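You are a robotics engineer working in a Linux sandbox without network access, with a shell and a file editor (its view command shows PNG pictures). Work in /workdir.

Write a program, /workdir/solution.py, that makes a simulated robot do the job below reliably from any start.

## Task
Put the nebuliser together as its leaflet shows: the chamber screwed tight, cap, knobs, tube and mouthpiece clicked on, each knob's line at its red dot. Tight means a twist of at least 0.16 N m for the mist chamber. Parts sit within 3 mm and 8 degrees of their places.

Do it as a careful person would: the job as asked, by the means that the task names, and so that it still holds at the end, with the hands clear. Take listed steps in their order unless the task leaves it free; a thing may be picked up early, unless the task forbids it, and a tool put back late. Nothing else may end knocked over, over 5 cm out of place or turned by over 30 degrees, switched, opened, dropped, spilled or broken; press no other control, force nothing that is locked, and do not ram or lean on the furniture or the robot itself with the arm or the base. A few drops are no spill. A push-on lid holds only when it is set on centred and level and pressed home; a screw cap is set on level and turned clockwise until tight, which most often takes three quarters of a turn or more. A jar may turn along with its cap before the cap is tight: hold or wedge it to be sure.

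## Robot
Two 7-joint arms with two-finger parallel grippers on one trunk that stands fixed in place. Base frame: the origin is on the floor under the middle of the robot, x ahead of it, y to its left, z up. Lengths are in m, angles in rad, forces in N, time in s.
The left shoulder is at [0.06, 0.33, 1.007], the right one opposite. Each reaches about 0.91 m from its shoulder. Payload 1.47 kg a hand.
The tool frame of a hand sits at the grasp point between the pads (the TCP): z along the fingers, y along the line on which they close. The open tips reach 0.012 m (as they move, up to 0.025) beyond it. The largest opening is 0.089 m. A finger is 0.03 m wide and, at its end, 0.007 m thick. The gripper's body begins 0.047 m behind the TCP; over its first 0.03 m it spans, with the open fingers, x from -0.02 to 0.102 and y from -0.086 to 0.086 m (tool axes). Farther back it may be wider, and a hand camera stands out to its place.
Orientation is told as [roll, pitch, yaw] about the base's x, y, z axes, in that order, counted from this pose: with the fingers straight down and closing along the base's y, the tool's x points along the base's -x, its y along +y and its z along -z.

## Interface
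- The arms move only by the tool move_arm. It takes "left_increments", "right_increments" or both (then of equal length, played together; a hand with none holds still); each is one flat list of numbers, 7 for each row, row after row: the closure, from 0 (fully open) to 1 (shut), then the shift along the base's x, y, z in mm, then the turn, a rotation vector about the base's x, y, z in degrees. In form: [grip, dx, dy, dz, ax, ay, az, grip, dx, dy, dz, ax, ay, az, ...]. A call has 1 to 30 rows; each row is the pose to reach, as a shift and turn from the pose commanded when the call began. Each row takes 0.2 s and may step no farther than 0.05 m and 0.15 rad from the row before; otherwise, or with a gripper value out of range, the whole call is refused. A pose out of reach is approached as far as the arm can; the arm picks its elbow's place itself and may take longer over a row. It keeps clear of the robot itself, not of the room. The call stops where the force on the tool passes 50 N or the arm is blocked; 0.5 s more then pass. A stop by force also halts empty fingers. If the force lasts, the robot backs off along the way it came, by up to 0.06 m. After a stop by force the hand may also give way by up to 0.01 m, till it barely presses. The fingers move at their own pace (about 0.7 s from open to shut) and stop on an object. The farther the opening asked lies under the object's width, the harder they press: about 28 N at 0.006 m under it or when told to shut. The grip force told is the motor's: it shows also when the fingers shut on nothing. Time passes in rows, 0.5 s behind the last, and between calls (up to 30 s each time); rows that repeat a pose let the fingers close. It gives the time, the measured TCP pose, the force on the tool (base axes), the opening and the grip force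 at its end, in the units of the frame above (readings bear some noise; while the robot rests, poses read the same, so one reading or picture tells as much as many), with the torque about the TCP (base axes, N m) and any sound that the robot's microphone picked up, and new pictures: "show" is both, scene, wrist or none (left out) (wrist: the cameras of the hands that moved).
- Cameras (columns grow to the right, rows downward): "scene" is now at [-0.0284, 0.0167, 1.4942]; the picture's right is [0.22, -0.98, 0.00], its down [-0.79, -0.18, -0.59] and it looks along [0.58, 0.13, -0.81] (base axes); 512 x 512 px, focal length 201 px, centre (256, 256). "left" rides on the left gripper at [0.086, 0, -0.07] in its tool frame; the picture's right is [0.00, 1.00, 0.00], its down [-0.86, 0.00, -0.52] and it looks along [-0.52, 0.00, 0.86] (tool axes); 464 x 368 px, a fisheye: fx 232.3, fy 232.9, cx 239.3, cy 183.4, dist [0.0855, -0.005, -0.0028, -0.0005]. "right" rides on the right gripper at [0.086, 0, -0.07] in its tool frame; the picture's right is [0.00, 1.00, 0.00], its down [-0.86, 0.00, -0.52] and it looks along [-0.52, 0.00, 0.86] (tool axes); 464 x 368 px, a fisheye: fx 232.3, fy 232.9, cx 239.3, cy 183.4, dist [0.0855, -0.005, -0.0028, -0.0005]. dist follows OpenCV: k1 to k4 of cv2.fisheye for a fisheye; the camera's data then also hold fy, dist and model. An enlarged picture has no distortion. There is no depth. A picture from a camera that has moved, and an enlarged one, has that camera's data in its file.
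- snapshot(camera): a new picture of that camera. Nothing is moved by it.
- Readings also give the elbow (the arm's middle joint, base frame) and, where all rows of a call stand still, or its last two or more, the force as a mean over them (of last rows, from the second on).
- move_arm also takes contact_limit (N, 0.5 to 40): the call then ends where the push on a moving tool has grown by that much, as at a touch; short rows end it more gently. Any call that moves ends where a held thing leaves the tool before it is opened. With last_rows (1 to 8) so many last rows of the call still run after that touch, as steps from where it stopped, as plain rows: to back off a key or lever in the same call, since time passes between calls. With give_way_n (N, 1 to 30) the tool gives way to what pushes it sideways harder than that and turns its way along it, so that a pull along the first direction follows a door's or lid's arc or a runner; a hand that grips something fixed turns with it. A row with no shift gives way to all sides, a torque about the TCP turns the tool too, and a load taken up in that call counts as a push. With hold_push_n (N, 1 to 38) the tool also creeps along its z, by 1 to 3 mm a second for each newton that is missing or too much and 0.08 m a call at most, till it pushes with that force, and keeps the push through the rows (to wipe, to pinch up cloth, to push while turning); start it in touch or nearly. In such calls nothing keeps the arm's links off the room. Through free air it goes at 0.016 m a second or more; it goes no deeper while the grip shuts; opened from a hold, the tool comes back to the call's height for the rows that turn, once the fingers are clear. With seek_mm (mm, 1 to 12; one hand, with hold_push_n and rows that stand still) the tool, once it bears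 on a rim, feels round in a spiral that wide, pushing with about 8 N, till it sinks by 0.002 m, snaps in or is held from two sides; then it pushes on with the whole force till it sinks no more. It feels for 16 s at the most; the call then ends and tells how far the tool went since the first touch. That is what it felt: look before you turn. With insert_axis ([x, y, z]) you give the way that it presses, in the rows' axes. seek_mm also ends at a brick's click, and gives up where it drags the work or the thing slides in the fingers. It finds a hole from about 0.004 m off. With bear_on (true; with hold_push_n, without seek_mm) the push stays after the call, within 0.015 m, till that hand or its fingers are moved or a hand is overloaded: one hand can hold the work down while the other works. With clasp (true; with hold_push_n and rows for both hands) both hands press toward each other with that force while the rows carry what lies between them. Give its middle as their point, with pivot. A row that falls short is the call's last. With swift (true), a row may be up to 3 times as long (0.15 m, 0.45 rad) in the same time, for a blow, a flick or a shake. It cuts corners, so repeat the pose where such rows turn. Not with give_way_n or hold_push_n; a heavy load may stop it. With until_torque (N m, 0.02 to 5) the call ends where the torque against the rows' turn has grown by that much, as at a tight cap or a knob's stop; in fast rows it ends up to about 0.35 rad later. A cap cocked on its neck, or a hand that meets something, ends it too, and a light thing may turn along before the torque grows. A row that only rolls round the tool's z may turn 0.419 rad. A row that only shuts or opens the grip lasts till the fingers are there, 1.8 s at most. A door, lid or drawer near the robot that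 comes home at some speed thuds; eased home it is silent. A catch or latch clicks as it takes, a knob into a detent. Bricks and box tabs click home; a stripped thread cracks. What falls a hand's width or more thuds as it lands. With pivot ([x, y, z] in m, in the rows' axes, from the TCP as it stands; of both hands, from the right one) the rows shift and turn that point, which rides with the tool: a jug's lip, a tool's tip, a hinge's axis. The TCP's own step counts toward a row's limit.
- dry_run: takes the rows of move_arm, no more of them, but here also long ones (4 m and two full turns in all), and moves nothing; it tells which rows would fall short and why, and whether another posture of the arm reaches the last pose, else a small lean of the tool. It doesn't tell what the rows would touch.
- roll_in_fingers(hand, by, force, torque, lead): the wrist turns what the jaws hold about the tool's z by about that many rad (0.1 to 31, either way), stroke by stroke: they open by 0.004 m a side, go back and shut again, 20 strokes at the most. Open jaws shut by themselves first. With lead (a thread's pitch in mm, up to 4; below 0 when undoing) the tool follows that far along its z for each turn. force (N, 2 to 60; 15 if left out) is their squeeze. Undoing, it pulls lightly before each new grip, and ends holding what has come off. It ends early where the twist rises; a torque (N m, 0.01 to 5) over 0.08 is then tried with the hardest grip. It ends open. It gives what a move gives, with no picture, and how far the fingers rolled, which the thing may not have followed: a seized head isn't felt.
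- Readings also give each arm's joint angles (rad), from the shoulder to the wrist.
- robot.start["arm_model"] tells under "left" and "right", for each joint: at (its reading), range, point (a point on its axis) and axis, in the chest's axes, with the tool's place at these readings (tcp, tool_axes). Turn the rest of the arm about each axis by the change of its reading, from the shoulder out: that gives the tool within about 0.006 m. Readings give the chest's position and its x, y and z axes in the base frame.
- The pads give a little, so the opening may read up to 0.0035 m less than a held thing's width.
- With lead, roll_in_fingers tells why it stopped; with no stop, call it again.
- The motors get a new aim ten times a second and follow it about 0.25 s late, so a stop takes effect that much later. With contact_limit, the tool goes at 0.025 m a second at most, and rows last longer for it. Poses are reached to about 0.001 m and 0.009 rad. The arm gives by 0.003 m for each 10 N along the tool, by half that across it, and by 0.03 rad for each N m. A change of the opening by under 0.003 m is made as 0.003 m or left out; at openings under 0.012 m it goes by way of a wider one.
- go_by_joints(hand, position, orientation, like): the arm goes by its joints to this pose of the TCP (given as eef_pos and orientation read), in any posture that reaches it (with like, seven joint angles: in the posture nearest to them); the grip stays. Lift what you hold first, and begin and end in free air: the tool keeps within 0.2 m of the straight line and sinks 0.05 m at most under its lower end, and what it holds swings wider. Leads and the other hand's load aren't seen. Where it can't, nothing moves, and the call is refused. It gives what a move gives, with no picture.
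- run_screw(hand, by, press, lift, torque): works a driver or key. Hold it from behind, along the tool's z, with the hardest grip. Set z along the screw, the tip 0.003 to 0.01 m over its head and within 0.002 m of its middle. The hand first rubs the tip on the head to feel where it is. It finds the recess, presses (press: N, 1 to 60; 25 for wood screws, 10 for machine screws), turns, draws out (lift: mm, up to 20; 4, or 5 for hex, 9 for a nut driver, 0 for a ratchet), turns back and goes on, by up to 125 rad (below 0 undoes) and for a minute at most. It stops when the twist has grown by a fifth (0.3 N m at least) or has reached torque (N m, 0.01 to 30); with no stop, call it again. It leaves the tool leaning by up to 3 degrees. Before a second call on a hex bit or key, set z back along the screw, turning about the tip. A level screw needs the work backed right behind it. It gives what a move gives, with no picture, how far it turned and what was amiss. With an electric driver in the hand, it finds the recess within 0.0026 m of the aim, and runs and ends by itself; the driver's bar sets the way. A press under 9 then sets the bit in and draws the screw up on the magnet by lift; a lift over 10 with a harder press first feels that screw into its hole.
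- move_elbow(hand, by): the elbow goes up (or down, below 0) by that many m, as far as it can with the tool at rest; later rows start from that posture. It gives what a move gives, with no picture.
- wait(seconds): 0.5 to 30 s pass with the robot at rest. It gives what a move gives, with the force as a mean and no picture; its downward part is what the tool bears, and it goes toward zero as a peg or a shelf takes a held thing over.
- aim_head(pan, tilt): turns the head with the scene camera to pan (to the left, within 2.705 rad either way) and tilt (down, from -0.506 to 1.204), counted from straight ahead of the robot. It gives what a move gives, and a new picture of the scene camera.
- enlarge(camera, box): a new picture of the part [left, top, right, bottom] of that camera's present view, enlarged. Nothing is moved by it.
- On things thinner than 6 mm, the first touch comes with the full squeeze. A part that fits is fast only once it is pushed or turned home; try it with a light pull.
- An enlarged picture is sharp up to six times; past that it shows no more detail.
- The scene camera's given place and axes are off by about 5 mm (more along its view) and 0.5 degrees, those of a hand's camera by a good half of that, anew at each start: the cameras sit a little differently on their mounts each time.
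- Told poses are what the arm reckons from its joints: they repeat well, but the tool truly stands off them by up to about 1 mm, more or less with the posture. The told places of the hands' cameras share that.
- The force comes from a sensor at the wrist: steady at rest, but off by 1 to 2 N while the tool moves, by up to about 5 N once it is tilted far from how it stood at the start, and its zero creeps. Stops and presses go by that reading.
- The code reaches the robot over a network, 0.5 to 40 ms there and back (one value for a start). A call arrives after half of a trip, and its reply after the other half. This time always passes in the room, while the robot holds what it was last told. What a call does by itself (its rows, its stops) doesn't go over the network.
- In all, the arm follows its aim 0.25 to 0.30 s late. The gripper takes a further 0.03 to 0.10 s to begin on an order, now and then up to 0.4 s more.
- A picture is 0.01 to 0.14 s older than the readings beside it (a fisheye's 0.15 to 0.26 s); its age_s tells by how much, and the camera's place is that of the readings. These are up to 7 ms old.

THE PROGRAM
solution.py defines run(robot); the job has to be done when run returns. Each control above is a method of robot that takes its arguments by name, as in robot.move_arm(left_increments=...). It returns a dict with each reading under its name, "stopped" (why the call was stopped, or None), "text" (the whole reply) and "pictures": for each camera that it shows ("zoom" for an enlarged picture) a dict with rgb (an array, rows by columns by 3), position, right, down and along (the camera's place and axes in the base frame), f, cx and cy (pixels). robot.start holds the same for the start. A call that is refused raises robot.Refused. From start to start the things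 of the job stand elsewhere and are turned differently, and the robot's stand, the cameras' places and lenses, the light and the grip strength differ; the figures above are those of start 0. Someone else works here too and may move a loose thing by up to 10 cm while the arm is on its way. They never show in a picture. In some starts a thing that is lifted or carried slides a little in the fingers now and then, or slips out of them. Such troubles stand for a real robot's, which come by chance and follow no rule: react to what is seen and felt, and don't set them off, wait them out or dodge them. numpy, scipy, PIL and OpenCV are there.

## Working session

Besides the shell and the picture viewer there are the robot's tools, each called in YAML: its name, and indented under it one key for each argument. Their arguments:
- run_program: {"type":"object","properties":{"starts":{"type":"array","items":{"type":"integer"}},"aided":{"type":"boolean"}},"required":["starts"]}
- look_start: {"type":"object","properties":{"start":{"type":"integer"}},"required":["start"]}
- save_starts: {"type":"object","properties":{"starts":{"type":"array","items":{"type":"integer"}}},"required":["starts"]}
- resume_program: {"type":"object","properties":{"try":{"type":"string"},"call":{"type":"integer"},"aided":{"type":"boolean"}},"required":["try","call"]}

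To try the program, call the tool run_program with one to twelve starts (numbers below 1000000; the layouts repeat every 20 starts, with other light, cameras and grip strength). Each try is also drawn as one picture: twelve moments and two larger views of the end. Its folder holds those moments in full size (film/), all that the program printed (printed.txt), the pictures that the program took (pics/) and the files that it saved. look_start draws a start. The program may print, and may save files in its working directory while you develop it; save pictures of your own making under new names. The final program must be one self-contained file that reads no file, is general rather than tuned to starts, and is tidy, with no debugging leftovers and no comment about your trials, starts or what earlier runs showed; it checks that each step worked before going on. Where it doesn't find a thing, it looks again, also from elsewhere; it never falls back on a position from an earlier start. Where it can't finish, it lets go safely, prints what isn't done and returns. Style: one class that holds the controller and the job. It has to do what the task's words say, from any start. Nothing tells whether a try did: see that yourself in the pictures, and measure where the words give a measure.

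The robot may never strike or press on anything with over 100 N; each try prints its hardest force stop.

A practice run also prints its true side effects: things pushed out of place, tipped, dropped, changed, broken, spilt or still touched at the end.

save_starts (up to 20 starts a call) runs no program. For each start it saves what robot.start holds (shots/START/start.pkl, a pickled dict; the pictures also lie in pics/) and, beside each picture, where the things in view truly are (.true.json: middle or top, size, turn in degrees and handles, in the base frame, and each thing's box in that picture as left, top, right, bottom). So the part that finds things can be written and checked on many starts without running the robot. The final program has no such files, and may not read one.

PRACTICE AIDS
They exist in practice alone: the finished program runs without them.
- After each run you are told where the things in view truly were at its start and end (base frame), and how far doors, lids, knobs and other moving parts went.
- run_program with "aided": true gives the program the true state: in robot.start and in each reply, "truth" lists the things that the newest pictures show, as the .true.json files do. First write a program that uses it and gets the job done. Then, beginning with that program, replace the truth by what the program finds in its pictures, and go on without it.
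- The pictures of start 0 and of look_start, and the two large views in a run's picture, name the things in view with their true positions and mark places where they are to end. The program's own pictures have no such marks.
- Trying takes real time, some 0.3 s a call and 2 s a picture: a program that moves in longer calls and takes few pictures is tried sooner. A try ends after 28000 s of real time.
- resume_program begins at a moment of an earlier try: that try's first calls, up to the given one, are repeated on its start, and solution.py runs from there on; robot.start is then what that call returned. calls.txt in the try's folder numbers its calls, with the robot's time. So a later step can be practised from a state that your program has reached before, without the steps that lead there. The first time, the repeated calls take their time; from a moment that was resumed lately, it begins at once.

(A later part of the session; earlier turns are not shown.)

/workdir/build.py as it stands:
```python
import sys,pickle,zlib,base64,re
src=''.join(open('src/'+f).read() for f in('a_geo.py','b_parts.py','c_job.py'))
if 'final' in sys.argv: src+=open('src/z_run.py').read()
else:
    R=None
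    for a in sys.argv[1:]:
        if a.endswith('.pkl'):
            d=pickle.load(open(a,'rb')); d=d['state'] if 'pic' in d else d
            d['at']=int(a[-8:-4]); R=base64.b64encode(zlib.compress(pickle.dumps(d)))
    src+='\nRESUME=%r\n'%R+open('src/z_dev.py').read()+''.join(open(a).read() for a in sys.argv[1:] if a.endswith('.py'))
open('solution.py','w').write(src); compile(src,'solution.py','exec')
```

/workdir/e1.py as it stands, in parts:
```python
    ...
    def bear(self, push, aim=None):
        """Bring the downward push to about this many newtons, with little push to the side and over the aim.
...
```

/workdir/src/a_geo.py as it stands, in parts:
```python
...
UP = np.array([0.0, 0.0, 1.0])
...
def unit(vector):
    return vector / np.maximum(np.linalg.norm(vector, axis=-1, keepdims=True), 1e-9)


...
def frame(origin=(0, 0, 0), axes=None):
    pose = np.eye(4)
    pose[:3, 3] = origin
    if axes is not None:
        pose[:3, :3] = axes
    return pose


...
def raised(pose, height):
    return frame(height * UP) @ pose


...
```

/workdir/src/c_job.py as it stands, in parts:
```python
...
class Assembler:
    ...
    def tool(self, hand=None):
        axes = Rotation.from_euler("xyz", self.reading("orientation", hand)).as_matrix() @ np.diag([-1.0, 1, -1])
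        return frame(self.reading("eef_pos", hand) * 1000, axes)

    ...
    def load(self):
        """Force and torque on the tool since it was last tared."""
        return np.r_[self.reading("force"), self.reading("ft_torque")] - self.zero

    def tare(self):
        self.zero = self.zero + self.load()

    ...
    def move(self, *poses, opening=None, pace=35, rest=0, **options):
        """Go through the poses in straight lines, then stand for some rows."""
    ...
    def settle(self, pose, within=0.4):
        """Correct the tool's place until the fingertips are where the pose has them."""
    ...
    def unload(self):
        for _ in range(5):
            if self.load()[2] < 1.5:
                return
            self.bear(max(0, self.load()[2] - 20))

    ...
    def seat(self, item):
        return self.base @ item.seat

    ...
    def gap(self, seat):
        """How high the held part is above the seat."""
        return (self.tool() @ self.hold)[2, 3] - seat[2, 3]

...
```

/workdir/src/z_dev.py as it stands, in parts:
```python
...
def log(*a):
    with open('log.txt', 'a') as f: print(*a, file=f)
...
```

```bash
cd /workdir && cat > x1.py <<'E'

def contact(s):
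    L=s.load(); foot=(s.tool()@s.hold)[:3,3]
    tq=L[3:]*1000+np.cross(s.tool()[:3,3]-foot,L[:3])
    return np.cross(UP,tq)/max(L[2],1)
def experiment(s):
    item=s.held; seat=s.seat(item)
    t0=s.tool(); t0[:3,3]=[691.7,-20.2,891]
    for d in ((-2,0),(2,0),(0,-2),(0,2.5),(1.5,-1.5)):
        g=frame((*d,0))@t0
        s.move(g,rest=2); s.settle(g,0.5)
        s.tare()
        log('OFFSET',d)
        for k in range(4):
            s.move(raised(s.tool(), -25), pace=2, contact_limit=3)
            z=s.gap(seat)
            if z<11: break
            s.bear(4)
            for j in range(8):
                c=contact(s); log('   contact',c,'gap %.1f'%s.gap(seat))
                if s.gap(seat)<z-1.2: break
                s.move(frame(0.7*unit(c)+(s.load()[2]-4)*UP)@s.tool(),rest=1)
        s.unload()
        s.move(raised(s.tool(), t0[2,3]-s.tool()[2,3]), pace=6)
E
python3 build.py runs/015_start8/v0242.pkl x1.py
```

```text
(no output)
```

resume_program:
  try: "015_start8"
  call: 247
  aided: true

```text
start 8: the program crashed; ended at 405 s after 33 calls; force stops 0; side effects: neb chamber is still touched; picture: runs/020_start8/film.png
truly, at the start (base frame, m): nebuliser base middle [0.689, 0.024, 0.785], turned -88.0 degrees; cup holder ring middle [0.59, 0.172, 0.758], turned -88.0 degrees; medicine cup middle [0.588, 0.257, 0.766], turned -88.0 degrees; green baffle middle [0.675, 0.174, 0.773], turned -88.0 degrees; air filter middle [0.683, -0.126, 0.761], turned -88.0 degrees; mist chamber middle [0.693, 0.259, 0.791], turned -88.0 degrees; ribbed tube middle [0.76, 0.181, 0.782], turned -88.0 degrees; mouthpiece middle [0.763, -0.124, 0.775], turned -88.0 degrees; filter cap middle [0.685, -0.196, 0.763], turned -88.0 degrees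; mist knob middle [0.603, -0.128, 0.759], turned -88.0 degrees; timer knob middle [0.605, -0.198, 0.759], turned -88.0 degrees; plaster pack middle [0.565, 0.42, 0.748], turned -87.0 degrees; nebuliser parts board middle [0.679, 0.024, 0.751], turned -88.0 degrees; folded green t-shirt middle [0.661, -0.425, 0.771], turned -89.0 degrees
truly, at the end (base frame, m): nebuliser base middle [0.686, 0.02, 0.785], turned -90.0 degrees; cup holder ring middle [0.687, -0.024, 0.822], turned -90.0 degrees; mist chamber middle [0.692, -0.019, 0.869], turned -88.0 degrees; ribbed tube middle [0.76, 0.181, 0.782], turned -88.0 degrees; mouthpiece middle [0.763, -0.124, 0.775], turned -88.0 degrees; filter cap middle [0.714, 0.07, 0.816], turned -90.0 degrees; mist knob middle [0.66, 0.084, 0.812], turned -89.0 degrees; timer knob middle [0.66, 0.038, 0.812], turned -90.0 degrees; nebuliser parts board middle [0.679, 0.024, 0.751], turned -88.0 degrees; folded green t-shirt middle [0.661, -0.425, 0.771], turned -89.0 degrees; folded green t-shirt middle [0.66, -0.434, 0.75], turned -91.0 degrees; nebuliser leaflet middle [1.015, 0.151, 0.873], turned -85.0 degrees; green t-shirt middle [0.964, -0.289, 0.777], its own corners (two of the hem, then the upper outer ends) [[0.884, -0.289, 0.742], [0.958, -0.278, 0.741], [1.013, -0.383, 0.741], [0.91, -0.207, 0.741]], the middle of its top edge [1.048, -0.303, 0.745], 19% lying open; purple dish middle [0.87, -0.515, 0.751], turned -90.0 degrees
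END t 405.2 calls 275 fitted 7
Traceback (most recent call last):
  File "solution.py", line 1012, in run
    try: (globals().get('experiment') or Dev.run)(s)
         ~~~~~~~~~~~~~~~~~~~~~~~~~~~~~~~~~~~~~~~~^^^
  File "solution.py", line 1024, in experiment
    s.move(g,rest=2); s.settle(g,0.5)
                      ~~~~~~~~^^^^^^^
  File "solution.py", line 484, in settle
    raise Trouble(f"the {self.hand} hand does not get to its place")
<run_path>.Trouble: the left hand does not get to its place
```

```bash
cd /workdir && grep -v "held\|settle\|unload" runs/020_start8/log.txt | sed 's/<module>.//; s/experiment.//; s/yaw.*L/L/' | cut -c1-75
```

```text
245 t373 l [689.5 -20.8 890.7] L [ 0.   0.1 -0.1  0. ] w 60.5 26  
OFFSET (-2, 0)
247 t375 l [689.9 -20.3 887.5] L [ 0.2   0.2   0.9  -0.01] w 60.5 27 stoppe
248 t377 bear l [689.5 -19.9 887.6] L [ 0.8  -0.6   3.9  -0.03] w 60.5 26  
   contact [ 1.7 11.3 -0. ] gap 26.2
249 t378 l [689.4 -19.9 887.6] L [ 0.4  -0.6   3.8  -0.02] w 60.5 26  
   contact [23.76 16.83 -0.  ] gap 26.2
250 t379 l [689.6 -19.8 887.6] L [-0.2  -0.6   4.1  -0.02] w 60.5 26  
   contact [16.   10.75 -0.  ] gap 26.2
251 t380 l [689.6 -19.2 887.7] L [ 0.   -1.1   3.8  -0.04] w 60.5 27  
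   contact [11.53 -4.3   0.  ] gap 26.3
252 t381 l [690.5 -19.5 887.5] L [-1.6  0.   5.7  0. ] w 60.5 26  
   contact [17.37  5.03 -0.  ] gap 26.1
253 t382 l [690.9 -19.3 887.5] L [-1.2  -0.4   3.5  -0.02] w 60.5 27  
   contact [29.68 -2.19  0.  ] gap 26.1
254 t382 l [691.5 -18.9 887.5] L [-1.   -0.5   3.6  -0.02] w 60.5 26  
   contact [20.13 -3.19  0.  ] gap 26.1
255 t383 l [692.3 -18.7 887.5] L [-1.2  -0.4   4.3  -0.03] w 60.5 26  
   contact [ 17.35 -17.87   0.  ] gap 26.1
256 t384 l [693.1 -19.2 887.2] L [-1.    0.2   3.   -0.04] w 60.5 26  
257 t386 l [692.9 -18.8 884.8] L [ 0.1   0.6  -1.2  -0.03] w 60.5 26 stoppe
258 t387 bear l [692.2 -18.1 880.8] L [ 0.3  -0.3   0.   -0.01] w 60.5 26  
   contact [-67.47   7.47   0.  ] gap 19.4
259 t388 l [692.5 -18.5 877.1] L [ 0.7 -0.2  0.4  0. ] w 60.5 26 stopped in
260 t390 bear l [692.  -18.3 877.4] L [0.4 0.4 4.8 0. ] w 60.5 27  
   contact [  5.13 -20.32   0.  ] gap 16.0
261 t391 l [692.2 -18.4 877.5] L [-1.1   1.1   4.5  -0.01] w 60.5 27  
   contact [ 16.22 -24.12   0.  ] gap 16.1
262 t392 l [692.7 -19.  877.5] L [-0.5  1.2  3.4  0. ] w 60.5 26  
   contact [ 16.41 -24.54   0.  ] gap 16.1
263 t393 l [693.1 -19.4 877.5] L [-0.6   1.7   4.6  -0.02] w 60.5 27  
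   contact [  0.88 -31.22   0.  ] gap 16.1
264 t394 l [693.2 -19.5 877.5] L [-0.6   1.6   4.2  -0.02] w 60.5 26  
   contact [  7.92 -35.09   0.  ] gap 16.1
265 t395 l [693.1 -19.6 877.4] L [-0.3   1.4   3.4  -0.03] w 60.5 26  
   contact [-13.41 -36.76   0.  ] gap 16.0
266 t396 l [693.2 -20.8 877.5] L [ 0.4   1.5   4.2  -0.01] w 60.5 26  
   contact [-22.56 -19.43   0.  ] gap 16.1
267 t397 l [693.2 -20.8 877.5] L [ 0.5   1.8   4.2  -0.03] w 60.5 27  
   contact [-23.94 -35.5    0.  ] gap 16.1
268 t398 l [691.9 -21.9 874.5] L [ 0.7  1.6 -0.2  0. ] w 60.5 26  
269 t399 l [692.2 -21.3 869.8] L [0.1  3.   1.   0.01] w 60.5 27 stopped in
270 t400 l [692.5 -24.  895.8] L [ 0.6  -0.6   2.8   0.02] w 60.5 26  
271 t401 l [693.  -22.  895.7] L [-0.4  -1.9   7.5   0.05] w 60.5 26  
```

```bash
cd /workdir && ls runs/015_start9/d006* ; python3 - <<'E'
from PIL import Image
a=Image.open('runs/020_start8/film.png'); print(a.size)
w,h=a.size
b=a.crop((0,int(h*0.58),w,h)); c=Image.open('runs/015_start9/d0067_measure.jpg')
b=b.resize((1000,int(b.height*1000/b.width)))
M=Image.new('RGB',(1400,max(b.height,400))); M.paste(b,(0,0)); M.paste(c.resize((400,400)),(1000,0)); M.save('m.png')
E
python3 - <<'E'
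import pickle
d=pickle.load(open('/workdir/runs/015_start9/v0067.pkl','rb')); print(d['T']['filter cap']); print(d['T']['nebuliser leaflet'])
E
```

```text
runs/015_start9/d0067_measure.jpg
(1280, 1000)
{'name': 'filter cap', 'centre': [0.602, -0.095, 0.763], 'size': [0.036, 0.036, 0.025], 'yaw': -54.0, 'tilt': 180, 'foot_top_z': [0.751, 0.776]}
{'name': 'nebuliser leaflet', 'centre': [0.994, 0.104, 0.873], 'size': [0.42, 0.193, 0.265], 'yaw': -97.0, 'tilt': 0, 'foot_top_z': [0.74, 1.005]}
```

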